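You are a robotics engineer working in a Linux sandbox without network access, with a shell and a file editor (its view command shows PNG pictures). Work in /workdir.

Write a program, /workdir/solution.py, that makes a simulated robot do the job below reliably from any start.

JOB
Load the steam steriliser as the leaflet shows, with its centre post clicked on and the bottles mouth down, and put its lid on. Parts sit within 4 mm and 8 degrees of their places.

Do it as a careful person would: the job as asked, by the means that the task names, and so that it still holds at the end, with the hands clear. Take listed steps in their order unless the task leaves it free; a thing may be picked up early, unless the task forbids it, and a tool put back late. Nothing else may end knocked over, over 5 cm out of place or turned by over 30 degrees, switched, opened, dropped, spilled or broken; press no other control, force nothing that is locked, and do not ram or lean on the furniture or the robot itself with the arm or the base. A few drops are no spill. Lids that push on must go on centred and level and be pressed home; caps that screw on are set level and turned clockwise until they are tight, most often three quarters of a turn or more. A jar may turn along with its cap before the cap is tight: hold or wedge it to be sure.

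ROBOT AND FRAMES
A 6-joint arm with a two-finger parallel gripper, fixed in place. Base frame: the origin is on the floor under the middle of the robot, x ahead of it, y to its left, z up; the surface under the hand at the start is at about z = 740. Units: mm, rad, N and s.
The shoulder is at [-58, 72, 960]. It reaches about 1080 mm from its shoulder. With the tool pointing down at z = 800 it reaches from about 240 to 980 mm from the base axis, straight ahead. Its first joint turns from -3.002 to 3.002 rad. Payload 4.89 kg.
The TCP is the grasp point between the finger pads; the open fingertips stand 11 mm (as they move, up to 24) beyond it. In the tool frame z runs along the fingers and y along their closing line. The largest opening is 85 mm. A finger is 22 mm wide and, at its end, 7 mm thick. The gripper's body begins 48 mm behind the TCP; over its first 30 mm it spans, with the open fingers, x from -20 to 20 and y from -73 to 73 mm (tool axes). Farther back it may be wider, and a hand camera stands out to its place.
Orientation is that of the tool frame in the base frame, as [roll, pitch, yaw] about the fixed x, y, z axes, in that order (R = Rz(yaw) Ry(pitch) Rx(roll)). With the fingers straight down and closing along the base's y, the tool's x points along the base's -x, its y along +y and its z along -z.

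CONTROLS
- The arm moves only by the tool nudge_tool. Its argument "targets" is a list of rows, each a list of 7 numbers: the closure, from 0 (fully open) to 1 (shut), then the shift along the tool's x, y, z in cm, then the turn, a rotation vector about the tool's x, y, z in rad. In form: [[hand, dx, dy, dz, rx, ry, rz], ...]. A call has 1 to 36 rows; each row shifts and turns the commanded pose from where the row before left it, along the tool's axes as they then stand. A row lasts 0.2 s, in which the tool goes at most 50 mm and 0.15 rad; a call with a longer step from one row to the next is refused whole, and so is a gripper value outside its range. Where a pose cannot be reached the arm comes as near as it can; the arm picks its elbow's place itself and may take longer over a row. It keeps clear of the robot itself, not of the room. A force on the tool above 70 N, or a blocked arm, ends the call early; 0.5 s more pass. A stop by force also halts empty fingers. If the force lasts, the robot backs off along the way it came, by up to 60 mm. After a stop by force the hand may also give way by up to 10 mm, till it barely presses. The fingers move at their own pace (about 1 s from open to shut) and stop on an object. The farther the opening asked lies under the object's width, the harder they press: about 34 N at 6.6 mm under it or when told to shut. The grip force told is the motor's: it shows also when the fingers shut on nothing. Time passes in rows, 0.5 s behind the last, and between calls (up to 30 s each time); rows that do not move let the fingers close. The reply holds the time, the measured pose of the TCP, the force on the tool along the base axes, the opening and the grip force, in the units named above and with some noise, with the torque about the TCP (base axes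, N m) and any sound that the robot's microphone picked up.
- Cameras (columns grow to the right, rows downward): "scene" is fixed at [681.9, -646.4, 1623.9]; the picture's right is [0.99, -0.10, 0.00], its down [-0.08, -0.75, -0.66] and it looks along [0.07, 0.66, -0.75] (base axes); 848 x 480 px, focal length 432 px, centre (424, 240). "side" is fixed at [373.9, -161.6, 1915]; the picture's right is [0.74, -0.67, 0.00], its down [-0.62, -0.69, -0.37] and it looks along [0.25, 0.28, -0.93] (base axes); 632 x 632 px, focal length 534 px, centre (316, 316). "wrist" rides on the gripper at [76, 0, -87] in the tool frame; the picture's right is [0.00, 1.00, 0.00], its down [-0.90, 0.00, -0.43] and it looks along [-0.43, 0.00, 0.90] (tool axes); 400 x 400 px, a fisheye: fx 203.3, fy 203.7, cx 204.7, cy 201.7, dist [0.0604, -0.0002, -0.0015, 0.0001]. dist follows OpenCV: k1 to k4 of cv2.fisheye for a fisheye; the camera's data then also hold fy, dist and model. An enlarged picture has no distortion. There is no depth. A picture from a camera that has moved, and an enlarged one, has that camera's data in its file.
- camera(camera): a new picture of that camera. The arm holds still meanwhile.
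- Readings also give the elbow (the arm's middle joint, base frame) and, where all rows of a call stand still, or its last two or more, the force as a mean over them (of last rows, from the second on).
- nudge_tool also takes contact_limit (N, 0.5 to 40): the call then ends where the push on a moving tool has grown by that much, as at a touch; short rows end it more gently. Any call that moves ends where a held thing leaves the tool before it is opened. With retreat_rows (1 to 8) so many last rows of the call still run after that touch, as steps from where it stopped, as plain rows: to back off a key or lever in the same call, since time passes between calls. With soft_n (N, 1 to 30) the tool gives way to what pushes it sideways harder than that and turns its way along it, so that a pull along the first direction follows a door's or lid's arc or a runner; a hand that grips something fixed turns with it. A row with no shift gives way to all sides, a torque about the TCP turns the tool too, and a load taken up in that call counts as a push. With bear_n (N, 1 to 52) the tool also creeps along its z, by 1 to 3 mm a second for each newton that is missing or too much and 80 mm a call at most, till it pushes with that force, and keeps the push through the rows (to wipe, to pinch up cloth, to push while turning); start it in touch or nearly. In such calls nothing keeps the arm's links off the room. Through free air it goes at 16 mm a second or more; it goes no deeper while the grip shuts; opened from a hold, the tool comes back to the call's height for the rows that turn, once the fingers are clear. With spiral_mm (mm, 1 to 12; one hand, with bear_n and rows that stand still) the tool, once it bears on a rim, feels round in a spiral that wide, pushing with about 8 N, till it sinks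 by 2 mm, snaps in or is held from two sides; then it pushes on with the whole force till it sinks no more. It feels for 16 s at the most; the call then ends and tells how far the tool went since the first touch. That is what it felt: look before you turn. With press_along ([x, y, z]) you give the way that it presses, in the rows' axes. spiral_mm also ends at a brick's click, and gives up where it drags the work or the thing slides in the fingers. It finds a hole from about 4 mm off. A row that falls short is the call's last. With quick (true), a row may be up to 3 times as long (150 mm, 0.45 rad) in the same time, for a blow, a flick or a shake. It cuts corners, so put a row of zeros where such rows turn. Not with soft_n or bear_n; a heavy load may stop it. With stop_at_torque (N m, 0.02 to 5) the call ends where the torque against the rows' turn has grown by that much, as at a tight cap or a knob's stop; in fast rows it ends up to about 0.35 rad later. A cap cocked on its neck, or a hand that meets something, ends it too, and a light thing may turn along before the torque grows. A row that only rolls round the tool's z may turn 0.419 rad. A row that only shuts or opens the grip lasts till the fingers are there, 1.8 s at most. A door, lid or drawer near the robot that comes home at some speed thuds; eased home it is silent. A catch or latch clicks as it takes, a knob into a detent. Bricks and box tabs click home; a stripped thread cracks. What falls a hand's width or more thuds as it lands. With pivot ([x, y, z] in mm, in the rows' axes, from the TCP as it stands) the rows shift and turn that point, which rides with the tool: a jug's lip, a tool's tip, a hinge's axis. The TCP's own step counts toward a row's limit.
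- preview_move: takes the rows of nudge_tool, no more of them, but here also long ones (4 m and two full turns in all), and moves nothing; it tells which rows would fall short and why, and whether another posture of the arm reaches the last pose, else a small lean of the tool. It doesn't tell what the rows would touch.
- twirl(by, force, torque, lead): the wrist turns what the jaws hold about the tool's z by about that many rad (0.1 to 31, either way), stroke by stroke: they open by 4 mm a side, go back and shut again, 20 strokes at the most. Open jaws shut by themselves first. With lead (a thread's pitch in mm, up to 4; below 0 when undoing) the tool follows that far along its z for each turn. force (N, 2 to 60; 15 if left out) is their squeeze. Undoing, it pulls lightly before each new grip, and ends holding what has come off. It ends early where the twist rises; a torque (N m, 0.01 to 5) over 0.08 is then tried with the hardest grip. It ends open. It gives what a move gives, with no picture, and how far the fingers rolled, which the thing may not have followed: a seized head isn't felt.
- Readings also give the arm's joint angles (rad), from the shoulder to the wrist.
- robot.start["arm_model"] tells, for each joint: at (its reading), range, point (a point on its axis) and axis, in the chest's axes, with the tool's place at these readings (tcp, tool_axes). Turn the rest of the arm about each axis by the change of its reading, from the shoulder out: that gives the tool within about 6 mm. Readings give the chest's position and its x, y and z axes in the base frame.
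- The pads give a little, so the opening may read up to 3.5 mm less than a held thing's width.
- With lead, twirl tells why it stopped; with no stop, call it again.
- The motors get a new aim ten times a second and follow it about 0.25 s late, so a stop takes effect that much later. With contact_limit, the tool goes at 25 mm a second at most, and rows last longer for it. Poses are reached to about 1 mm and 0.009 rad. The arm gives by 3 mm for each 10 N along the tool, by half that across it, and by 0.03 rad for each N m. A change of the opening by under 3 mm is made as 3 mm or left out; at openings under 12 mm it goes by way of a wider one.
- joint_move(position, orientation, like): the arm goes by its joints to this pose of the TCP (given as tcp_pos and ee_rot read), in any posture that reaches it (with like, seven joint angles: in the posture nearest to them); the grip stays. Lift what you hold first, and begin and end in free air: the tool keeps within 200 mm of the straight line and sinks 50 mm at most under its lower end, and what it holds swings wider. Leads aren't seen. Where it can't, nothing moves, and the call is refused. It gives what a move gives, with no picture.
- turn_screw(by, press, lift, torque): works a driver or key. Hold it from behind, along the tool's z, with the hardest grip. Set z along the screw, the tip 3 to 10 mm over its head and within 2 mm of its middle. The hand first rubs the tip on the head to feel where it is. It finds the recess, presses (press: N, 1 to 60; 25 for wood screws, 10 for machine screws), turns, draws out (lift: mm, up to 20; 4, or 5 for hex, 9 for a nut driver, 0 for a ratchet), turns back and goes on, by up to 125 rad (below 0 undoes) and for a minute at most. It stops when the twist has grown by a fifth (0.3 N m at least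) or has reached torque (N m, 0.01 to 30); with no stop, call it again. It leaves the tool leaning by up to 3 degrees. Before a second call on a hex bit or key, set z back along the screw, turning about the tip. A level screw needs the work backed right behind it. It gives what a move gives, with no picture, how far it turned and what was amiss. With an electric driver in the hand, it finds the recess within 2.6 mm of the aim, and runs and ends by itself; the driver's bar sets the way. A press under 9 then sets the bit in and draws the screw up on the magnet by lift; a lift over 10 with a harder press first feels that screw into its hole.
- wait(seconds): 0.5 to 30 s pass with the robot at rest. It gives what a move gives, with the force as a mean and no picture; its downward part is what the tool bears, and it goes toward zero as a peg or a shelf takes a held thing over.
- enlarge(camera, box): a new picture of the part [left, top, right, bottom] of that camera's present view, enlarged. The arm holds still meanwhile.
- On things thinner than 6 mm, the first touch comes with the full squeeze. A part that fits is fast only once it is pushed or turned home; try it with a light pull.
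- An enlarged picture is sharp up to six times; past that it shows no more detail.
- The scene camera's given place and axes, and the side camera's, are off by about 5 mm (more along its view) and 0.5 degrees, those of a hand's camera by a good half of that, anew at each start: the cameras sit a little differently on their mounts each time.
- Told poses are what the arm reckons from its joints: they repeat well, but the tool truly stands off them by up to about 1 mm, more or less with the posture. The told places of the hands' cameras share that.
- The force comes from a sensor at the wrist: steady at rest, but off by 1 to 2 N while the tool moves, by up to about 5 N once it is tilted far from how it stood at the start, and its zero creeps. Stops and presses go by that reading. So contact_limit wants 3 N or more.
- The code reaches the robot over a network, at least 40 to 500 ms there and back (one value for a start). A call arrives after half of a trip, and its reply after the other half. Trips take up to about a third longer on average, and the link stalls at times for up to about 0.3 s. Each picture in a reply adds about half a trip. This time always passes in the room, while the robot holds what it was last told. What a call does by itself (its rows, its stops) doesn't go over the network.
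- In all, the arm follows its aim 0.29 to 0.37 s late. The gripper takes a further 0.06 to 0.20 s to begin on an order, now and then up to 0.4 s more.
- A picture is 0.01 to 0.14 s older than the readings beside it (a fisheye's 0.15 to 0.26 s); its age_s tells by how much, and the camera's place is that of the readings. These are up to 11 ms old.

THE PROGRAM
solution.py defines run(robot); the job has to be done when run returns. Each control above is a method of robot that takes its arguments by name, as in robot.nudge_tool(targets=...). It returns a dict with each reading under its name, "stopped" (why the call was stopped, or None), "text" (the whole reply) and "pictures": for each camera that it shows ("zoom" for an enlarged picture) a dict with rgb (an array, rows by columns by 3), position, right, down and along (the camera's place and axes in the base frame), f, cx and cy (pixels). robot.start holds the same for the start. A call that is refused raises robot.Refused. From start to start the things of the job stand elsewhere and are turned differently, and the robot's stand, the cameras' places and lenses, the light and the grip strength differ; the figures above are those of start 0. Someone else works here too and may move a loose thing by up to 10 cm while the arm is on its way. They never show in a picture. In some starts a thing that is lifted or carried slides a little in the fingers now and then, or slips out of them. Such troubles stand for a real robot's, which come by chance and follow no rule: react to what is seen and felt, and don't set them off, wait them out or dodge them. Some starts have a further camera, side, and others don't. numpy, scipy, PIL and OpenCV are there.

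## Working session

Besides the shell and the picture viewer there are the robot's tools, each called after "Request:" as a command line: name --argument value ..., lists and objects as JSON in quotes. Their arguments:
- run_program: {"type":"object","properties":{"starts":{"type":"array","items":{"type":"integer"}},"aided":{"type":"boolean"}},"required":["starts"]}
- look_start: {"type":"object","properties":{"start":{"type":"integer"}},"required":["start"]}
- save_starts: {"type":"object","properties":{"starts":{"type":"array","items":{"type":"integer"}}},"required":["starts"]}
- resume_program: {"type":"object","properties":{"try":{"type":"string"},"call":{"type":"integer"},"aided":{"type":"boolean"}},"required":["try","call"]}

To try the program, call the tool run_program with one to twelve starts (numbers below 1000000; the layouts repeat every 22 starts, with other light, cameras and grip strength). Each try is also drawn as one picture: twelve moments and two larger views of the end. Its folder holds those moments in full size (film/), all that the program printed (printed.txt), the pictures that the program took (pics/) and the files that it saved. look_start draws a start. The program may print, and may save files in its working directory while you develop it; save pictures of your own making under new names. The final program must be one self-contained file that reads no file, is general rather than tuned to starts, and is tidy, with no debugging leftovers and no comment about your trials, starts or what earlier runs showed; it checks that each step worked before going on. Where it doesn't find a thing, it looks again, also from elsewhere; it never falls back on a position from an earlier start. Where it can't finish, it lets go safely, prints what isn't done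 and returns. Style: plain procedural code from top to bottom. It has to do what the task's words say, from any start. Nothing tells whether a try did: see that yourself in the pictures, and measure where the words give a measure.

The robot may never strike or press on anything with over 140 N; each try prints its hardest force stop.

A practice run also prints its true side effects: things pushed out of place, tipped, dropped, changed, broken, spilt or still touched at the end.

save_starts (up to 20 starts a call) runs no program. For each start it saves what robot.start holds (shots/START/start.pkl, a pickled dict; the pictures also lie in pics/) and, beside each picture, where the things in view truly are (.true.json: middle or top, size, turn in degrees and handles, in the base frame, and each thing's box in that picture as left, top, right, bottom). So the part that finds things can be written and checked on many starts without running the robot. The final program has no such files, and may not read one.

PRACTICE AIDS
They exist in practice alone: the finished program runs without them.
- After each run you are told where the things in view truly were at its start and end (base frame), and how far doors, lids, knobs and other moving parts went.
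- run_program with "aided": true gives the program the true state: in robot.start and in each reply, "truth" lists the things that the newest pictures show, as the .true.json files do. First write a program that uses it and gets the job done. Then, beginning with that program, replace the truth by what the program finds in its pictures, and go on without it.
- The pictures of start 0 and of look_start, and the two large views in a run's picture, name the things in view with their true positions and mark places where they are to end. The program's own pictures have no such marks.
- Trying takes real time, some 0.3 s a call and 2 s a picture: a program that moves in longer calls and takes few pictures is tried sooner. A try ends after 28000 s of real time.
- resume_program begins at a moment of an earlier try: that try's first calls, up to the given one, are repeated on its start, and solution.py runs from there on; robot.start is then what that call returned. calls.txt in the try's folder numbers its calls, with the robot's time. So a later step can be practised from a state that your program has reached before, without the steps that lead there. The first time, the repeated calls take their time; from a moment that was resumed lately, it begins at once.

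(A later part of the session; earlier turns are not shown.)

```bash
cd /workdir; cat src/p2.py
```

```text
# ---------------------------------------------------------------- the arm and the hand

SHOULDER = np.array([60.0, 0.0, 960.0])
MAST = np.array([-82.0, -171.0])  # on the robot's stand, behind the elbow
UPPER_ARM, FOREARM, SIDE_OFFSET, WRIST_LINK, TOOL_LENGTH = 425.0, 392.0, 134.0, 100.0, 242.0
GAPS = (0, 7.9, 16.8, 25.9, 34, 42.8, 50.9, 60, 68, 76.8, 85.2)
FINGER_HALF_WIDTH = 11.0
OPEN = 85.0
LEVELS = np.arange(TABLE, 1320, 12.0)  # the heights at which the hand may travel


class Trouble(Exception):
    """A step didn't go as planned."""


def closure(gap):
    return float(np.interp(gap, GAPS, np.linspace(1, 0, len(GAPS))))


def fingertip(gap):
    """How far the fingertips stand beyond the TCP at an opening."""
    return float(np.interp(gap, (0, 17, 34.5, 55, 70, 85), (24.2, 24.1, 22.8, 19.8, 16.0, 10.7)))


def hand_pose(point, yaw, tilt=0.0, roll=0.0):
    return np.r_[point, yaw, tilt, roll]


def hand_axes(poses):
    """The tool's x, y and z axes, as rows."""
    yaw, tilt, roll = poses[..., 3], poses[..., 4:5], poses[..., 5:]
    y = np.cos(roll) * heading(yaw + np.pi / 2) + np.sin(roll) * UP
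    z = np.sin(tilt) * heading(yaw) + np.cos(tilt) * np.cross(y, heading(yaw))
    return np.stack([np.cross(y, z), y, z], -2)


def bearing(points):
    return np.arctan2(points[..., 1] - SHOULDER[1], points[..., 0] - SHOULDER[0])


def raised(poses, height):
    return poses + np.r_[0, 0, height, 0, 0, 0]


def backed(poses, distance):
    """Poses drawn back along the fingers."""
    return np.concatenate([poses[..., :3] - distance * hand_axes(poses)[..., 2, :], poses[..., 3:]], -1)


def arm(poses):
    """For each pose: how much room the joints have left (below zero: none), and points along the arm."""
    x, _, z = np.moveaxis(hand_axes(poses), 1, 0)
    wrist = poses[:, :3] - TOOL_LENGTH * z
    away = np.linalg.norm((wrist - SHOULDER)[:, :2], axis=1)
    turn = bearing(wrist) - np.arcsin(SIDE_OFFSET / np.maximum(away, SIDE_OFFSET))
    ahead, side = heading(turn), heading(turn + np.pi / 2)
    link = unit(np.cross(z, side))
    bend = wrist - WRIST_LINK * link
    out, up = ((bend - SHOULDER) * ahead).sum(1), bend[:, 2] - SHOULDER[2]
    reach = np.hypot(out, up)
    lean = np.arctan2(out, up) - np.arccos(np.clip(
        (reach ** 2 + UPPER_ARM ** 2 - FOREARM ** 2) / (2 * reach * UPPER_ARM), -1, 1))
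    elbow = SHOULDER + UPPER_ARM * (np.sin(lean)[:, None] * ahead + np.cos(lean)[:, None] * UP)
    twist = np.arctan2(-(x * np.cross(z, link)).sum(1), -(x * link).sum(1))
    twist = turn - poses[:, 3] + wrap(twist - turn + poses[:, 3])
    from_mast = np.min([np.linalg.norm((elbow + offset * side)[:, :2] - MAST, axis=1) for offset in (-10, 65, 140)], 0)
    sideways = (z * side).sum(1)
    room = np.min([(UPPER_ARM + FOREARM - 8 - reach) / 60, (reach - 165) / 40, (away - 200) / 60, (out - 40) / 60,
                   (3.02 - np.abs(twist)) / 0.2, (0.93 - sideways) / 0.15, (0.76 + sideways) / 0.15,
                   (from_mast - 116) / 25, (lean + 0.4) / 0.1], 0)
    end = bend - SIDE_OFFSET * side
    points = [wrist, bend, (bend + end) / 2, end] + [end + share * (elbow - end) for share in (0.2, 0.4, 0.6)]
    return room, np.stack(points, 1)


def hand_balls(gap):
    """Balls that fill the hand, in tool axes: centres, radii and the clearance that each should have."""
    tip, balls = fingertip(gap), []
    for side in (-1, 1):
        for behind, out, radius, xs in ((3.5, 3.5, 3.5, (-7.5, 0, 7.5)), (11, 5, 5, (-6, 6)), (21, 7.5, 7.5, (-4, 4)),
                                        (33, 11, 11, (0,)), (46, 18, 13, (0,))):
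            balls += [(x, side * (gap / 2 + out), tip - behind, radius, 4 + behind / 6) for x in xs]
        balls += [(0, side * (gap / 4 + 35), -48, 17, 12), (0, side * (gap / 8 + 42), -70, 20, 12),
                  (0, side * 22, -68, 20, 12)]
        balls += [(-44, side * 9, z, 13, 12) for z in (-96, -114)]
    balls += [(0, 0, -68, 20, 12), (82, 0, -98, 20, 15), (55, 0, -112, 18, 15)]
    balls += [(0, 0, z, radius, 15) for z, radius in ((-105, 40), (-130, 42), (-160, 45), (-200, 48))]
    balls = np.array(balls, float)
    return balls[:, :3], balls[:, 3], balls[:, 4]


def surface_points(thing):
    """Points spread over a thing."""
    across = unit(np.cross(thing["axis"], [0.31, 0.95, 0.07]))
    frame = np.array([across, np.cross(thing["axis"], across), thing["axis"]])
    profile = PROFILE[thing["kind"]]
    heights = np.linspace(0, profile[:, 1].max(), int(profile[:, 1].max() / 35) + 2)
    radius = profile[:, 0].max()
    rim = radius * heading(np.linspace(0, 2 * np.pi, int(radius / 5) + 5, endpoint=False))
    return thing["pos"] + (np.r_[rim, rim[::2] / 2][None] + heights[:, None, None] * UP).reshape(-1, 3) @ frame


def free_space(points, things):
    """How far points are from the table, the leaflet and these things, up to 120 mm."""
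    flat = points.reshape(-1, 3)
    space = np.minimum(flat[:, 2] - TABLE, 120)
    if world["leaflet"]:
        space = np.minimum(space, leaflet_distance(flat))
    for thing in things:
        for name, pos in solids(thing):
            low, high = PROFILE[name][:, 1].min(), PROFILE[name][:, 1].max()
            size = np.hypot(PROFILE[name][:, 0].max(), (high - low) / 2)
            near = np.linalg.norm(flat - pos - thing["axis"] * (low + high) / 2, axis=1) < size + space
            space[near] = np.minimum(space[near], solid_distance(name, pos, thing["axis"], flat[near]))
    return space.reshape(points.shape[:-1])


def clearances(poses, gap, things, held=None):
    """For each pose: the joints' room, and the clearance of each ball with the one it should have."""
    centres, radii, wanted = hand_balls(gap)
    if held:
        points = surface_points(held)
        centres, radii, wanted = np.r_[centres, points], np.r_[radii, [0] * len(points)], np.r_[wanted, [15] * len(points)]
    room, links = arm(poses)
    points = np.concatenate([poses[:, None, :3] + centres @ hand_axes(poses), links], 1)
    return room, free_space(points, things) - np.r_[radii, [52] * links.shape[1]], np.r_[wanted, [30] * links.shape[1]]


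def awkwardness(pose_lists, gap, things):
    """A cost for each series of poses: high where the hand is cramped or has failed, infinite where it can't be."""
    cost = np.zeros(len(pose_lists[0]))
    for poses in pose_lists:
        alive = np.isfinite(cost)
        if not alive.any():
            break
        poses = poses[alive]
        room, clear, wanted = clearances(poses, gap, things)
        cramped = (np.clip(1 - clear / wanted, 0, 1) ** 2).sum(1) + np.clip(1 - room, 0, 1) ** 2
        for failed in world["failures"]:
            alike = (hand_axes(poses) * hand_axes(failed)).sum(2)[:, 1:].prod(1) ** 8
            cramped += 4 * alike * (np.linalg.norm((poses - failed)[:, :3], axis=1) < 15)
        cost[alive] += np.where((room > 0) & (clear.min(1) > 0.3), cramped, np.inf)
    return cost


# ---------------------------------------------------------------- moving

def take_reading(reply):
    """Keep the tool's measured frame and its hand pose."""
    pos, axes = np.array(reply["tcp_pos"], float), Rotation.from_euler("xyz", reply["ee_rot"]).as_matrix().T
    rough = reply["joint angles"][0] - reply["joint angles"][6]
    yaw = rough + wrap(np.arctan2(-axes[1, 0], axes[1, 1]) - rough)
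    tilt = np.arctan2(axes[2] @ heading(yaw), -axes[0] @ heading(yaw))
    world.update(reply=reply, tool=(pos, axes), pose=hand_pose(pos, yaw, tilt, np.arcsin(axes[1, 2])))
    return reply


def in_tool(thing, pos, axes):
    """A thing as placed in the axes of a tool at pos."""
    local = {**thing, "pos": axes @ (thing["pos"] - pos), "axis": axes @ thing["axis"]}
    if "yaw" in thing:
        local["mark"] = axes @ heading(thing["yaw"])
    return local


def in_room(held, pos, axes):
    """The other way round."""
    thing = {**held, "pos": pos + held["pos"] @ axes, "axis": held["axis"] @ axes}
    if "mark" in thing:
        mark = thing.pop("mark") @ axes
        thing["yaw"] = np.arctan2(mark[1], mark[0])
    return thing


def has_grip():
    return world["reply"]["finger_gap"] > 4 and world["reply"]["finger_force"] > 1.5


def send(steps, **options):
    """Run rows of shifts and turns at the present grip; the last reply."""
    rows = [[world["closure"], *map(float, step)] for step in steps]
    for first in range(0, len(rows), 36):
        reply = take_reading(world["robot"].nudge_tool(targets=rows[first:first + 36], **options))
        notes(reply)  #dev
        world["clicked"] |= "snap" in reply["text"] or "click" in reply["text"]
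        if world["held"] and ("left the tool" in str(reply["stopped"]) or not has_grip()):
            lost = in_room(world["held"], *world["tool"])
            log("LOST", lost["kind"], lost["pos"].round(), round(above_table(lost)), reply["finger_gap"], reply["finger_force"])  #dev
            world.update(held=None, doubt=middle_of(lost), aim=world["tool"])
            raise Trouble(f"the {lost['kind']} slipped out of the fingers")
        if reply["stopped"]:
            world["aim"] = world["tool"]
            if not options:
                world["doubt"] = world["pose"][:3]
                raise Trouble("the hand ran into something")
            break
    return reply


def follow(path, **options):
    """Move through poses, one a row. Rows count from the commanded pose, the aim, which is only estimated."""
    (pos, axes), steps = world["aim"], []
    for pose in path:
        following = hand_axes(pose)
        steps.append([*axes @ (pose[:3] - pos) / 10, *Rotation.from_matrix(axes @ following.T).as_rotvec()])
        pos, axes = pose[:3], following
    reply = send(steps + [[0] * 6] * 2, **options)
    miss, twist = world["tool"][0] - pos, Rotation.from_matrix(axes.T @ world["tool"][1]).as_rotvec()
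    share = 1 if reply["stopped"] or np.linalg.norm(miss) > 1.3 or np.linalg.norm(twist) > 0.015 else 0.35
    world["aim"] = pos + share * miss, axes @ Rotation.from_rotvec(share * twist).as_matrix()


def straight(start, goal, step):
    count = int(max(np.linalg.norm((goal - start)[:3]) / step, np.linalg.norm((goal - start)[3:]) / 0.08)) + 1
    return np.linspace(start, goal, count + 1)[1:]


def eased(corners, step):
    """Poses, one a row, along a line through these, setting off and arriving gently."""
    change = np.diff(corners, axis=0)
    rows = np.r_[0, np.cumsum(np.maximum(np.linalg.norm(change[:, :3], axis=1) / step,
                                         np.linalg.norm(change[:, 3:], axis=1) / 0.13))]
    if rows[-1] < 0.02:
        return corners[:0]
    times = rows[-1] * (1 - np.cos(np.linspace(0, np.pi, int(1.6 * rows[-1]) + 3)[1:])) / 2
    return np.array([np.interp(times, rows, column) for column in corners.T]).T


def shift(goal, step=12):
    """Go straight to a pose nearby."""
    for _ in range(3):
        follow(straight(world["pose"], goal, step))
        miss = np.abs(world["pose"] - goal)
        if miss[:3].max() < 1.2 and miss[3:].max() < 0.012:
            return
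        log("miss", (world["pose"] - goal).round(3))  #dev
    if miss[:3].max() > 3 or miss[3:].max() > 0.03:
        world["failures"].append(goal)
        raise Trouble("the hand fell short")


def feel(goal, force=5):
    """Go straight toward a pose till something is touched; how far short of it the hand stopped."""
    follow(straight(world["pose"], goal, 3), contact_limit=force)
    return np.linalg.norm((world["pose"] - goal)[:3])


def within_reach(pose):
    """The nearest pose on the same bearing that the arm reaches."""
    moves = np.array(sorted(range(-400, 300, 10), key=abs))
    poses = pose + np.c_[moves[:, None] * heading(bearing(pose)), np.zeros((len(moves), 3))]
    return poses[np.argmax(arm(poses)[0] > 0.05)]


def sweep(start, goal, relief):
    """Poses round the robot from start to goal, and the way gone at each.

    With relief, from 0 to 1, the hand hangs straighter and at an easier distance in between.
    """
    ends = [np.r_[level_distance(pose, SHOULDER), bearing(pose), pose[2:]] for pose in (start, goal)]
    length = np.linalg.norm((ends[1] - ends[0]) * [1, max(ends[0][0], ends[1][0]), 0, 120, 150, 150]) + 200 * relief
    way = np.linspace(*ends, int(length / 15) + 2)
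    easy = np.c_[np.clip(way[:, 0], 480, 760), way[:, 1:4], np.zeros((len(way), 2))]
    way += (easy - way) * relief * np.minimum(1.6 * np.sin(np.linspace(0, np.pi, len(way))), 1)[:, None]
    return np.c_[SHOULDER[:2] + way[:, :1] * heading(way[:, 1])[:, :2], way[:, 2:]], np.linspace(0, length, len(way))


def cheapest_levels(cost):
    """One of LEVELS for each row of costs, in easy steps and at the least sum; None if there is no way through."""
    rise = np.abs(LEVELS[:, None] - LEVELS)
    climb, totals = np.where(rise < 50, 4 * rise + rise ** 2 / 12, np.inf), [cost[0]]
    for row in cost[1:]:
        totals.append((totals[-1] + climb).min(1) + row)
    chosen = [totals[-1].argmin()]
    for total in totals[-2::-1]:
        chosen.append((total + climb[chosen[-1]]).argmin())
    return LEVELS[chosen[::-1]] if np.isfinite(totals[-1].min()) else None


def route(start, goal, relief):
    """A sweep at heights that clear everything; None if the arm can't follow it.

    A held thing stays low, so that it would not fall far. An empty hand stays as high as the higher end.
    """
    scene = world["reply"]["finger_gap"], world["things"], world["held"]
    track, gone = sweep(start, goal, relief)
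    poses = np.repeat(track[:, None], len(LEVELS), 1)
    poses[..., 2] = LEVELS
    room, clear, wanted = clearances(poses.reshape(-1, 6), *scene)
    end_room, (at_start, at_goal), _ = clearances(np.array([start, goal]), *scene)
    needed = np.minimum(wanted + (8 if world["held"] else 25),
                        np.minimum(at_start + gone[:, None] / 3, at_goal + gone[::-1, None] / 3) - 1)
    blocked = (clear.reshape(len(track), len(LEVELS), -1) < needed[:, None]).any(2)
    floor = (np.where(blocked, LEVELS, 0).max(1) - 2.5 * np.abs(gone[:, None] - gone)).max(1)[:, None]
    room = room.reshape(blocked.shape)
    reached = room > min(end_room.min() - 0.2, 0.1)
    wish = floor if world["held"] else max(start[2], goal[2])
    cost = np.where(reached & (LEVELS > floor), np.abs(LEVELS - wish) + 200 * np.maximum(1 - room, 0), np.inf)
    for end, height in ((0, start[2]), (-1, goal[2])):
        above = LEVELS > height - 6
        cost[end] += np.where(above & (np.cumsum(above & ~reached[end]) == 0), 4 * (LEVELS - height), np.inf)
    heights = cheapest_levels(cost)
    return None if heights is None else np.c_[track[:, :2], heights, track[:, 3:]]


def travel(goal):
    """Go to a pose on a way that keeps clear of everything."""
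    start = world["pose"]
    for relief in (0, 0.5, 1):
        track = route(start, goal, relief)
        if track is not None:
            legs = np.array([start, track[0]]), track, np.array([track[-1], goal])
            follow([*itertools.chain(*(eased(leg, 30 if world["held"] else 46) for leg in legs)), goal])
            break
    if np.linalg.norm((world["pose"] - goal)[:3]) > 8 or np.abs(world["pose"] - goal)[3:].max() > 0.2:
        log("short:", track is None, start.round(2), world["pose"].round(2), goal.round(2))  #dev
        world["failures"].append(goal)
        raise Trouble("the hand didn't get where it should")


def set_gap(gap):
    """Drive the fingers to an opening; the opening that they stop at."""
    world["closure"] = closure(gap)
    return send([[0] * 6] * 5)["finger_gap"]
```

```bash
cd /workdir; cat src/p3.py
```

```text
# ---------------------------------------------------------------- pictures

def colour_cast(rgb):
    """The colour of the light, from the nearly grey pixels of a picture."""
    pixels = rgb[rgb[..., 1] > 40].astype(np.float32)
    ratios = pixels / pixels[:, 1:2]
    return np.median(ratios[np.abs(ratios - 1).max(1) < 0.22], 0)


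def make_view(picture):
    """A distortion-free picture with its camera's pose, as told and as calibrated, and what the hand hides."""
    axes = Rotation.from_matrix([picture["right"], picture["down"], picture["along"]]).as_matrix()
    view = {"rgb": cv2.GaussianBlur(picture["rgb"] / world["cast"], (0, 0), 0.7),
            "told": (np.array(picture["position"], float), axes), "f": picture["f"],
            "centre": np.array([picture["cx"], picture["cy"]]), "hidden": np.zeros(picture["rgb"].shape[:2], np.uint8)}
    view = corrected(view, world["mount error"])
    (pos, axes), gap = world["tool"], world["reply"]["finger_gap"]
    tip = fingertip(gap)
    for side in (-1, 1):
        corners = np.array([(x, side * (gap / 2 + out), tip - behind) for x in (-13, 13)
                            for out, behind in ((-1, -1.5), (9, -1.5), (33, 42), (33, 70), (-1, 70))])
        finger = np.clip(project(view, pos + corners @ axes), -4000, 4000).astype(np.int32)
        cv2.fillConvexPoly(view["hidden"], cv2.convexHull(finger), 1)
    return view


def look(point, radius):
    """An enlarged picture of the wrist camera that shows a ball of this radius round a point."""
    lens, (pos, axes), (eye, camera) = world["lens"], world["tool"], world["mount"]
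    ray = camera @ (axes @ (point - pos) - eye)
    angle = np.arctan2(np.hypot(*ray[:2]), ray[2])
    centre = [lens["cx"], lens["cy"]] + lens["f"] * angle * (1 + lens["dist"][0] * angle ** 2) * unit(ray[:2])
    half = np.clip(lens["f"] * np.arcsin(min(radius / np.linalg.norm(ray), 1)), 34, 130)
    centre = np.clip(centre, half + 10, 390 - half)
    box = [int(side) for side in (*(centre - half), *(centre + half))]
    return make_view(world["robot"].enlarge(camera="wrist", box=box)["pictures"]["zoom"])


def corrected(view, error):
    eye, axes = view["told"]
    return {**view, "eye": eye + error[3:] @ axes, "axes": Rotation.from_rotvec(error[:3]).as_matrix() @ axes}


def project(view, points):
    local = (points - view["eye"]) @ view["axes"].T
    return view["centre"] + view["f"] * local[..., :2] / np.maximum(local[..., 2:], 1)


def on_level(view, pixels, z):
    """Where the rays through pixels meet the height z."""
    flat = (np.asarray(pixels, float) - view["centre"]) / view["f"]
    rays = np.concatenate([flat, np.ones_like(flat[..., :1])], -1) @ view["axes"]
    return view["eye"] + rays * (z - view["eye"][2]) / np.minimum(rays[..., 2:], -1e-3)


def in_picture(view, pixels):
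    return ((pixels > 2) & (pixels < np.array(view["rgb"].shape[1::-1]) - 3)).all(-1)


def sample(image, pixels):
    grid = pixels.reshape(-1, pixels.shape[-2], 2).astype(np.float32)
    values = cv2.remap(image, grid[..., 0], grid[..., 1], cv2.INTER_LINEAR, borderMode=cv2.BORDER_REPLICATE)
    return values.reshape(pixels.shape[:-1] + image.shape[2:])


def shade(rgb, colour):
    """How much of a colour the pixels hold."""
    r, g, b = np.moveaxis(rgb, -1, 0)
    if colour == "teal":
        return np.minimum(g, b) - r
    if colour == "green":
        return g - np.maximum(r, b)
    if colour == "yellow":
        return np.minimum(r, g) - b
    if colour == "purple":
        return np.minimum(r + 0.3 * (b - g), b) - g
    return np.minimum(np.minimum(r, g), b)


def tint(rgb, colour):
    """The same, free of brightness."""
    return shade(rgb, colour) / (rgb.max(-1) + 15)


def from_above(view, centre, z, half, step):
    """The picture as laid out on the height z, and the place of each of its pixels."""
    ticks = np.arange(-half, half + step / 2, step)
    x, y = np.meshgrid(centre[0] + ticks, centre[1] + ticks)
    places = np.stack([x, y, np.full_like(x, z)], -1)
    pixels = project(view, places)
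    return sample(view["rgb"], pixels), places, in_picture(view, pixels)


def outline(name, pos, axis, eye):
    """Points on the outer outline of a round piece as seen from eye, and their normals."""
    profile = PROFILE[name]
    size = max(2 * profile[:, 0].max(), np.ptp(profile[:, 1]))
    spacing = size / 40
    height = (eye - pos) @ axis
    toward = eye - pos - height * axis + 1e-6
    away = np.linalg.norm(toward)
    frame = np.array([toward / away, np.cross(axis, toward / away), axis])
    step = np.diff(profile, axis=0)
    normal = unit(np.c_[step[:, 1], -step[:, 0]])
    level = normal[:, 1] * height - (normal * profile[:-1]).sum(1)
    found = []
    for i in range(len(step)):
        if abs(level[i]) < abs(normal[i, 0] * away):
            angle = np.arccos(-level[i] / (normal[i, 0] * away))
            count = int(np.linalg.norm(step[i]) / spacing) + 1
            found += [(side * angle, *(profile[i] + step[i] * (k + 0.5) / count), *normal[i])
                      for k in range(count) for side in (-1, 1)]
        if i and step[i - 1, 0] * step[i, 1] > step[i - 1, 1] * step[i, 0]:
            angles = np.linspace(0, 2 * np.pi, 2 * int(np.pi * profile[i, 0] / spacing) + 4, endpoint=False)
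            below, above = (normal[j, 0] * away * np.cos(angles) + level[j] for j in (i - 1, i))
            found += [(angle, *profile[i], *(abs(b) * normal[i - 1] + abs(a) * normal[i]))
                      for angle, a, b in zip(angles, below, above) if a * b < 0]
    angle, r, z, outward, upward = np.array(found).T
    points = r[:, None] * heading(angle) + z[:, None] * UP
    normals = unit(outward[:, None] * heading(angle) + upward[:, None] * UP)
    sight = unit([away, 0, height] - points)[:, None] * np.linspace(-size, size, 100)[:, None]
    sight += (points + 0.3 * normals)[:, None]
    outer = ~within(profile, np.hypot(sight[..., 0], sight[..., 1]), sight[..., 2]).any(1)
    return pos + points[outer] @ frame, normals[outer] @ frame


def masked(view, things):
    """The view with these things counted as hiding what lies behind them."""
    hidden = view["hidden"].copy()
    for thing in things:
        for name, pos in solids(thing):
            rim = project(view, outline(name, pos, thing["axis"], view["eye"])[0])
            cv2.fillConvexPoly(hidden, cv2.convexHull(np.clip(rim, -4000, 4000).astype(np.int32)), 1)
    return {**view, "hidden": hidden}


def shows(view, points):
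    """Which points are in the picture and not hidden."""
    pixels = project(view, points)
    return in_picture(view, pixels) & (sample(view["hidden"], pixels) == 0)


def contrast(inside, outside, kind):
    """How much a change of colour looks like the edge of a part. The rim of a cover mirrors any colour."""
    step = shade(inside, COLOUR[kind]) - shade(outside, COLOUR[kind])
    return np.maximum(step, 0.4 * np.abs(inside - outside).max(-1)) if kind == "cover" else step


def edges_near(view, kind, pixels, outward, reach):
    """For each outline point: the way in pixels to the best edge, and its step."""
    ticks = np.arange(-reach - 1.5, reach + 1.6, 0.5)
    values = sample(view["rgb"], pixels[:, None] + outward[:, None] * ticks[:, None])
    steps, ticks = contrast(values[:, :-4], values[:, 4:], kind), ticks[2:-2]
    best = 1 + np.argmax((steps * np.exp(-0.5 * (ticks / reach) ** 2))[:, 1:-1], 1)
    before, peak, after = (steps[np.arange(len(best)), best + k] for k in (-1, 0, 1))
    return ticks[best] + np.clip(0.25 * (before - after) / np.minimum(before - 2 * peak + after, -1e-6), -1, 1), peak


def overlay(view, kind, outlines, outward):
    """How well each of several outlines lies on edges."""
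    steps = contrast(sample(view["rgb"], outlines - outward), sample(view["rgb"], outlines + outward), kind)
    return np.tanh(steps / (0.3 * np.percentile(np.abs(steps[::3]), 95) + 1)).mean(1)


def fit_outline(views, thing, freedoms):
    """Fit a thing's outline to one or more views.

    Each freedom is (shift, turn, range): a way in which the thing may be off, and by how
    much. Returns the fitted thing with its "support", the share of its visible outline
    that lies on an edge, and "seen", the share that is visible.
    """
    name, pivot, pos, axis = shown(thing), middle_of(thing), thing["pos"], thing["axis"]
    views = [view for view in views if in_picture(view, project(view, pivot))]
    shifts, turns, ranges = (np.array(column, float) for column in zip(*freedoms))
    ticks = np.linspace(-1, 1, (21, 15, 9, 5, 5)[len(ranges) - 1])
    mixes = np.array(list(itertools.product(ticks, repeat=len(ranges))))
    total = np.zeros(len(ranges))
    for stage, extent in (("grid", 1), ("grid", 0.25), ("edges", 3), ("edges", 2), ("edges", 1.5), ("judge", 2)):
        rows, seen = [], []
        for view in views:
            points, normals = outline(name, pos, axis, view["eye"])
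            visible = shows(view, points)
            if visible.sum() < 15:
                continue
            seen.append(visible.mean())
            points, scale = points[visible], view["f"] / np.linalg.norm(pivot - view["eye"])
            pixels, fine = project(view, points), max(1.2, 0.5 * scale)
            outward = unit(project(view, points + 0.5 * normals[visible]) - pixels)
            flow = (project(view, points + 1e-3 * (shifts[:, None] + np.cross(turns[:, None], points - pivot))) - pixels) * 1e3
            if stage == "grid":
                width = max(1.2, 0.6 * scale * extent * ranges[0] * (ticks[1] - ticks[0]))
                outlines = pixels[::2] + np.tensordot(mixes * extent * ranges, flow[:, ::2], 1)
                rows.append(overlay(view, thing["kind"], outlines, width * outward[::2]))
            else:
                offset, strength = edges_near(view, thing["kind"], pixels, outward, extent * fine)
                strong, light = np.percentile(strength, 75), np.median(sample(view["rgb"], pixels).max(1))
                rows.append(np.c_[strength > max(0.03 * light, 0.12 * strong), np.clip(strength / (0.6 * strong + 1e-6), 0, 1),
                                  offset / fine, (flow * outward).sum(2).T / fine])
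        if not rows:
            return {**thing, "support": 0.0, "seen": 0.0}
        if stage == "grid":
            change = mixes[np.argmax(np.mean(rows, 0) - 0.02 * (mixes ** 2).sum(1))] * extent * ranges
        else:
            rows = np.concatenate(rows)
            (sharp, trust, offset), slopes = rows[:, :3].T, rows[:, 3:]
            if stage == "judge":
                return {**thing, "pos": pos, "axis": axis, "support": (sharp * (np.abs(offset) < 1)).mean(), "seen": max(seen)}
            change = np.zeros(len(ranges))
            for _ in range(5):
                weight = trust / (1 + ((offset - slopes @ change) / (0.4 * extent)) ** 2) ** 2
                change = np.linalg.solve(slopes.T * weight @ slopes + np.diag(20 / ranges ** 2),
                                         slopes.T @ (weight * offset) - 20 * total / ranges ** 2)
        total += change
        turn = Rotation.from_rotvec(change @ turns)
        pos, axis = pivot + turn.apply(pos - pivot) + change @ shifts, turn.apply(axis)
        pivot = pivot + change @ shifts


def fit_on_level(views, thing, reach):
    """Fit a thing whose height is known and that may be off by reach; one that leans may be turned too.

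    Seen from the side, its height has to give a little.
    """
    freedoms = [((1, 0, 0), (0, 0, 0), reach), ((0, 1, 0), (0, 0, 0), reach)]
    if unit(views[0]["eye"] - middle_of(thing))[2] < 0.3:
        freedoms.append((UP, (0, 0, 0), 2))
    if abs(thing["axis"][2]) < 0.98:
        freedoms.append(((0, 0, 0), UP, min(reach / size_of(thing), 0.4)))
    return fit_outline(views, thing, freedoms)


def fit_freely(views, thing, reach, lean):
    """Fit a thing that may be off by reach and by lean in any direction."""
    across = unit(np.cross(thing["axis"], [0.31, 0.95, 0.07]))
    freedoms = [(shift, (0, 0, 0), reach) for shift in np.eye(3)]
    if lean:
        freedoms += [((0, 0, 0), turn, lean) for turn in (across, np.cross(thing["axis"], across))]
    return fit_outline(views, thing, freedoms)


# ---------------------------------------------------------------- the trays and their holes

def hole_places(view, tray):
    """The places of the small round spots on a tray's plate."""
    image, places, seen = from_above(view, tray["pos"], tray["pos"][2] + PLATE, 110, 0.5)
    radius = np.hypot(*np.mgrid[-10:11, -10:11]) * 0.5
    disc, rim = (mask.astype(np.float32) / mask.sum() for mask in (radius < 2.2, (radius > 3.4) & (radius < 4.6)))
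    around = cv2.filter2D(image, -1, rim)
    spread = np.sqrt(np.maximum(cv2.filter2D(image ** 2, -1, rim) - around ** 2, 0).sum(2))
    contrast = np.linalg.norm(cv2.filter2D(image, -1, disc) - around, axis=2)
    score = (contrast - 1.5 * spread) * (tint(around, "teal") > 0.12) * seen
    peaks = (score > 0.06 * around.max(2) + 2) & (score == cv2.dilate(score, np.ones((11, 11), np.uint8)))
    found = []
    for row, col in np.argwhere(peaks[10:-10, 10:-10]) + 10:
        patch = np.s_[row - 10:row + 11, col - 10:col + 11]
        weight = np.linalg.norm(image[patch] - around[row, col], axis=2) / contrast[row, col]
        weight = np.clip(weight - 0.3, 0, 0.4) * (radius < 3.8)
        found.append((places[patch] * weight[..., None]).sum((0, 1)) / weight.sum())
    return np.array(found).reshape(-1, 3)


def tray_holes(pos, yaw):
    return pos + Rotation.from_rotvec(yaw * UP).apply(HOLES)


def fit_holes(view, tray, reach):
    """Fit a tray's place, and its yaw to the nearest sixth of a turn, to its holes; None if too few show.

    Till the camera is calibrated, the tray may seem a little larger or smaller than it is.
    """
    spots = hole_places(view, tray) @ [1, 1j, 0]
    model, expected = HOLES @ [1, 1j, 0], tray["pos"] @ [1, 1j, 0]
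    sizes = [1] if world["mount error"].any() else np.linspace(0.94, 1.06, 7)
    best = (4, None, None)
    for turn, size in itertools.product(np.radians(np.arange(-30, 30, 1.5)), sizes):
        factor = size * np.exp(1j * (tray.get("yaw", 0.0) + turn))
        centres = (spots[:, None] - factor * model).ravel()
        centres = centres[np.abs(centres - expected) < reach]
        votes = np.exp(-np.abs(centres[:, None] - centres) ** 2 / 3).sum(1) - 0.5 * abs(turn) * ("yaw" in tray)
        if votes.max(initial=0) > best[0]:
            best = (votes.max(), centres[votes.argmax()], factor)
    _, centre, factor = best
    if centre is None:
        return None
    for gate in (2.5, 1.5, 1.2):
        distance = np.abs(spots[:, None] - centre - factor * model)
        index, seen = distance.argmin(1)[distance.min(1) < gate], spots[distance.min(1) < gate]
        if len(index) < 5:
            return None
        factor = ((seen - seen.mean()) * model[index].conj()).sum() / model[index].var() / len(index)
        factor /= abs(factor) if len(sizes) == 1 else 1
        centre = seen.mean() - factor * model[index].mean()
    pixels = project(view, np.c_[seen.real, seen.imag, np.full(len(seen), tray["pos"][2] + PLATE)])
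    return {**tray, "pos": np.array([centre.real, centre.imag, tray["pos"][2]]), "yaw": np.angle(factor), "holes": (index, pixels)}


def station_match(view, tray):
    """How well the rims of a bare tray's stations lie on edges."""
    rims = {"peg": [(7, 46)], "mound": [(18, 16)], "plinth": [(18.5, 20)],
            "socket": [(13, 11), (16, 11)], "boss": [(9, 18.5)]}
    image = np.log(view["rgb"].mean(2) + 10)
    around = heading(np.linspace(0, 2 * np.pi, 40, endpoint=False))
    scores = []
    for name, pos in solids(tray)[2:]:
        for r, z in rims[name]:
            inner, outer = (sample(image, project(view, pos + z * UP + (r + d) * around)) for d in (-0.8, 0.8))
            scores.append(np.minimum(np.abs(inner - outer), 0.1).mean())
    return np.mean(scores)


def fit_bare_tray(view, tray, kinds):
    """Fit a tray with nothing on it, and tell which of these kinds it is and which way it is turned."""
    found = fit_holes(view, {key: tray[key] for key in ("kind", "pos", "axis")}, 25)
    if found is None or len(found["holes"][0]) < 10:
        return None
    choices = [{**found, "kind": kind, "yaw": found["yaw"] + k * np.pi / 3} for kind in kinds for k in range(6)]
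    return max(choices, key=lambda choice: station_match(view, choice))


# ---------------------------------------------------------------- finding things

LEAST_TINT = {"teal": 0.15, "green": 0.09, "yellow": 0.11, "purple": 0.07}


def disc(diameter):
    side = int(max(diameter, 1)) | 1
    return cv2.getStructuringElement(cv2.MORPH_ELLIPSE, (side, side))


def blob_guesses(view, kind):
    """Rough poses for upright things of a kind, from patches of their colour and size."""
    model = on_table(kind, np.zeros(3))
    width = 2 * PROFILE[shown(model)][:, 0].max()
    z = middle_of(model)[2] + (30 if kind == "base" else 0)
    scale = view["f"] / np.linalg.norm(on_level(view, (200, 200), z) - view["eye"])
    if COLOUR[kind] == "white":
        grey = shade(view["rgb"], "white")
        masks = [cv2.morphologyEx(binary_fill_holes(grey > level).astype(np.uint8), cv2.MORPH_OPEN,
                                  disc(0.55 * width * scale)) for level in np.geomspace(25, 200, 10)]
    else:
        strength = tint(view["rgb"], COLOUR[kind])
        masks = [(strength > LEAST_TINT[COLOUR[kind]] * factor).astype(np.uint8) for factor in (1, 1.7)]
    guesses = []
    for mask in masks:
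        for contour in cv2.findContours(mask, cv2.RETR_EXTERNAL, cv2.CHAIN_APPROX_NONE)[0]:
            if len(contour) < 12:
                continue
            shape = cv2.moments(cv2.convexHull(on_level(view, contour[:, 0], z)[:, :2].astype(np.float32)))
            if 0.4 < shape["m00"] / (np.pi * width ** 2 / 4) < (3.5 if kind == "lid" else 2.4):
                guess = on_table(kind, np.array([shape["m10"], shape["m01"]]) / shape["m00"])
                if all(level_distance(guess["pos"], other["pos"]) > 8 for other in guesses):
                    guesses.append(guess)
    return guesses


def post_guesses(view, z):
    """Rough poses for the post lying at the height z, from bright bars that are dark on both sides."""
    image, places, seen = from_above(view, on_level(view, (200, 200), z), z, 450, 3)
    grey = np.log(shade(image, "white") + 10)
    along, across = np.meshgrid(np.linspace(-45, 45, 7), (-21, 0, 21))
    rows, cols = np.nonzero(seen & (grey > cv2.blur(grey, (21, 21)) + 0.25))
    if not len(rows):
        return []
    angles = np.radians(np.arange(0, 180, 6))
    scores = []
    for angle in angles:
        offsets = (along.reshape(-1, 1) * heading(angle) + across.reshape(-1, 1) * heading(angle + np.pi / 2))[:, :2] / 3
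        values = sample(grey, np.c_[cols, rows][None] + offsets[:, None]).reshape(3, 7, -1)
        scores.append(np.sort(values[1] - np.maximum(values[0], values[2]), 0)[:4].mean(0))
    scores = np.array(scores)
    guesses = []
    while scores.max() > 0.4 and len(guesses) < 12:
        turn, spot = np.unravel_index(scores.argmax(), scores.shape)
        centre = places[rows[spot], cols[spot]]
        for axis in (leaning(np.radians(RESTS["post"][0]), angles[turn] + half) for half in (0, np.pi)):
            guesses += [centred("post", centre + axis * offset, axis) for offset in (-20, 0, 20)]
        scores[:, np.linalg.norm(places[rows, cols] - centre, axis=1) < 80] = 0
    return guesses


def looks_right(view, thing):
    """Whether the colours inside a fitted outline are those of its kind."""
    kind = thing["kind"]
    points, _ = outline(shown(thing), thing["pos"], thing["axis"], view["eye"])
    rim, centre = project(view, points), project(view, middle_of(thing))
    inside = sample(view["rgb"], np.concatenate([centre + (rim - centre) * k for k in (0.85, 0.7, 0.5)]))
    outside = sample(view["rgb"], centre + (rim - centre) * 1.25)
    if COLOUR[kind] == "white":
        brighter = np.median(shade(inside, "white")) / np.median(shade(outside, "white") + 1)
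        neutral = max(np.median(tint(inside, colour)) for colour in ("green", "teal", "purple")) < 0.07
        return neutral and brighter > (1.1 if kind == "bottle" else 1.5)
    strength = np.percentile(tint(inside, COLOUR[kind]), 70)
    if COLOUR[kind] in ("green", "yellow") and (strength > 0.3) != (kind in ("ring", "soother")):
        return False
    return strength > LEAST_TINT[COLOUR[kind]]


def sightings(view, kind):
    """The things of a kind that a view shows standing on the table; the post lies."""
    found = []
    for guess in post_guesses(view, TABLE + 15) if kind == "post" else blob_guesses(view, kind):
        if np.linalg.norm(guess["pos"][:2]) > 1400:
            continue
        thing = fit_on_level([view], guess, 15)
        if thing["support"] > 0.6 and thing["seen"] > 0.6 and looks_right(view, thing):
            found.append({**thing, "view": view})
    found.sort(key=lambda thing: -thing["support"])
    return [thing for i, thing in enumerate(found)
            if all(level_distance(middle_of(thing), middle_of(other)) > 35 for other in found[:i])]


def find_leaflet(views, base):
    """The middle of the leaflet's lower edge and the direction behind it; None if it doesn't show."""
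    width = np.linspace(-1, 1, 15)[:, None] * (LEAFLET_HALF_WIDTH - 8)
    slope = unit([0, LEAFLET_DEPTH, LEAFLET_HEIGHT])
    across = np.array([1.0, 0, 0])
    rim = [width * across] + [side * LEAFLET_HALF_WIDTH * across + np.linspace(15, 100, 4)[:, None] * slope for side in (-1, 1)]
    inward = np.repeat([slope, across, -across], [len(part) for part in rim], 0)
    rim = np.concatenate(rim)
    greys = [np.log(cv2.dilate(shade(view["rgb"], "white"), disc(3)) + 10) for view in views]
    best, spans = np.r_[base["pos"][:2], np.arctan2(base["pos"][1], base["pos"][0])], np.array([600, 600, 1.5])
    for counts, margin in (((41, 41, 31), 25), ((11, 11, 11), 8), ((9, 9, 9), 4)):
        grid = best + np.array(list(itertools.product(*(np.linspace(-1, 1, n) for n in counts)))) * spans
        grid = grid[((grid[:, :2] - base["pos"][:2]) * heading(grid[:, 2])[:, :2]).sum(1) > 100]
        back = heading(grid[:, 2])
        frames = np.stack([np.cross(back, UP), back, np.broadcast_to(UP, back.shape)], 1)
        foot = np.c_[grid[:, :2], np.full(len(grid), TABLE)][:, None]
        inner, outer = (foot + (rim + side * margin * inward) @ frames for side in (1, -1))
        total, count = 0, 1e-3
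        for view, grey in zip(views, greys):
            a, b = project(view, inner), project(view, outer)
            seen = in_picture(view, a) & in_picture(view, b)
            total, count = total + np.clip(sample(grey, a) - sample(grey, b), -0.7, 0.7) * seen, count + seen
        score = (total / count).mean(1)
        best, spans = grid[score.argmax()], 3 * spans / (np.array(counts) - 1)
    return (np.r_[best[:2], TABLE], heading(best[2])) if score.max() > 0.35 else None


def recognise(views, kind):
    """The things of a kind that the views show, the surest first."""
    groups = []
    for view in views:
        for thing in sightings(view, kind):
            if world["leaflet"] and leaflet_distance(middle_of(thing)[None])[0] < 0:
                continue
            thing["weight"] = (thing["support"] - 0.5) ** 2 * thing["seen"] * 500 / np.linalg.norm(thing["pos"] - view["eye"])
            for group in groups:
                if level_distance(middle_of(group[0]), middle_of(thing)) < 30:
                    group.append(thing)
                    break
            else:
                groups.append([thing])
    groups.sort(key=lambda group: -sum(thing["weight"] for thing in group))
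    return [max(group, key=lambda thing: thing["weight"]) for group in groups]



def suspects(views, kind, around, half):
    """Points near a place where the views agree on a patch of a kind's colour that the map doesn't explain.

    A bottle is told by its green stars.
    """
    colour = "green" if kind == "bottle" else COLOUR[kind]
    alike = [thing for thing in world["things"] if COLOUR[thing["kind"]] == colour or (colour, thing["kind"]) == ("green", "bottle")]
    radius, ticks = PROFILE["knob" if kind == "lid" else kind][:, 0].max(), np.arange(-half, half, 7.0)
    points = np.stack(np.meshgrid(around[0] + ticks, around[1] + ticks, TABLE + np.arange(12, 280, 12)), -1).reshape(-1, 3)
    low = points[:, 2] < TABLE + (70 if kind == "bottle" else 40)
    over_base = np.linalg.norm((points - world["centre"])[:, :2], axis=1) < 125
    points = points[points[:, 2] > TABLE + 185 if kind == "lid" else low | over_base]
    if world["leaflet"]:
        points = points[leaflet_distance(points) > 0]
    score = -(points[:, 2] - TABLE) / 2000
    for view in views:
        size = radius * view["f"] / (view["eye"][2] - TABLE)
        strength = tint(view["rgb"], colour)
        mask = ((strength > LEAST_TINT[colour]) & (masked(view, alike)["hidden"] == 0)).astype(np.uint8)
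        if kind == "bottle":
            mask = cv2.dilate(mask, disc(0.7 * size))
        share = cv2.GaussianBlur(mask.astype(np.float32), (0, 0), 0.7 * size)
        pixels = project(view, points)
        for first in range(0, len(points), 30000):
            part = np.s_[first:first + 30000]
            score[part] += shows(view, points[part]) * (sample(share, pixels[part]) - 0.1)
    found = []
    while len(found) < 4 and score.max(initial=0) > 0.2:
        found.append(points[score.argmax()])
        score[np.linalg.norm((points - found[-1]) * [1, 1, 0.3], axis=1) < 1.6 * radius] = 0
    return found


def identify(views, kind, point):
    """The pose, however it stands or lies, in which a thing with its middle near a point best fits the views."""
    def best(things):
        return max(things, key=lambda thing: thing["support"])

    def axes(leans, count):
        return [leaning(lean, azimuth) for lean in np.radians(leans)
                for azimuth in np.linspace(0, 2 * np.pi, max(round(count * np.sin(lean)), 1), endpoint=False)]

    found = best(fit_on_level(views, on_table(kind, point, axis), 18) for axis in axes((0, *RESTS.get(kind, ())), 14))
    if found["support"] < 0.85:
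        leans = (0, 45, 90, 135, 180) if kind in RESTS else (0,)
        free = best(fit_freely(views, centred(kind, point, axis), 12, 0.45 * (kind != "lid")) for axis in axes(leans, 8))
        free = fit_freely(views, free, 4, 0.15 * (kind != "lid"))
        if free["support"] > found["support"] + 0.1 and above_table(free) > -4:
            return free
    return found


def refit(views, thing):
    return fit_on_level(views, thing, 12) if above_table(thing) < 2 else fit_freely(views, thing, 8, 0)


def is_new(thing):
    return all(np.linalg.norm(middle_of(thing) - middle_of(other)) > 0.8 * size_of(other)
               for other in world["things"] if other["kind"] == thing["kind"])


def leads(views, kind, around, half):
    """Points at which the views may show a thing of this kind that isn't on the map."""
    points = [] if kind in ("post", "base") else suspects(views, kind, around, half)
    if COLOUR[kind] == "white":
        points += [middle_of(thing) for thing in recognise(views, kind) if is_new(thing)][:2]
    return points


def rediscover(views, kind, around):
    """A thing of this kind that views from several sides show and the map lacks; None if there is none."""
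    fits = (identify(views, kind, point) for point in leads(views, kind, around, 260))
    if kind == "post":
        fits = itertools.chain(fits, (fit_freely(views, fit_freely(views, fit_on_level(views[:1], guess, 15), 14, 0.35), 5, 0.1)
                                      for z in (75, 100) for guess in post_guesses(views[0], TABLE + z)
                                      if level_distance(middle_of(guess), world["centre"]) < 130))
    best = None
    for found in fits:
        showing = [view for view in views if shows(view, middle_of(found)[None])[0]]
        log("   fit", kind, middle_of(found).round(), round(np.degrees(lean_of(found))), round(above_table(found)), round(found["support"], 2), [int(looks_right(view, found)) for view in showing])  #dev
        if found["support"] > (best["support"] if best else 0.55) and is_new(found):
            if sum(looks_right(view, found) for view in showing) >= 2:
                best = found
                if best["support"] > 0.7:
                    break
    return best
```

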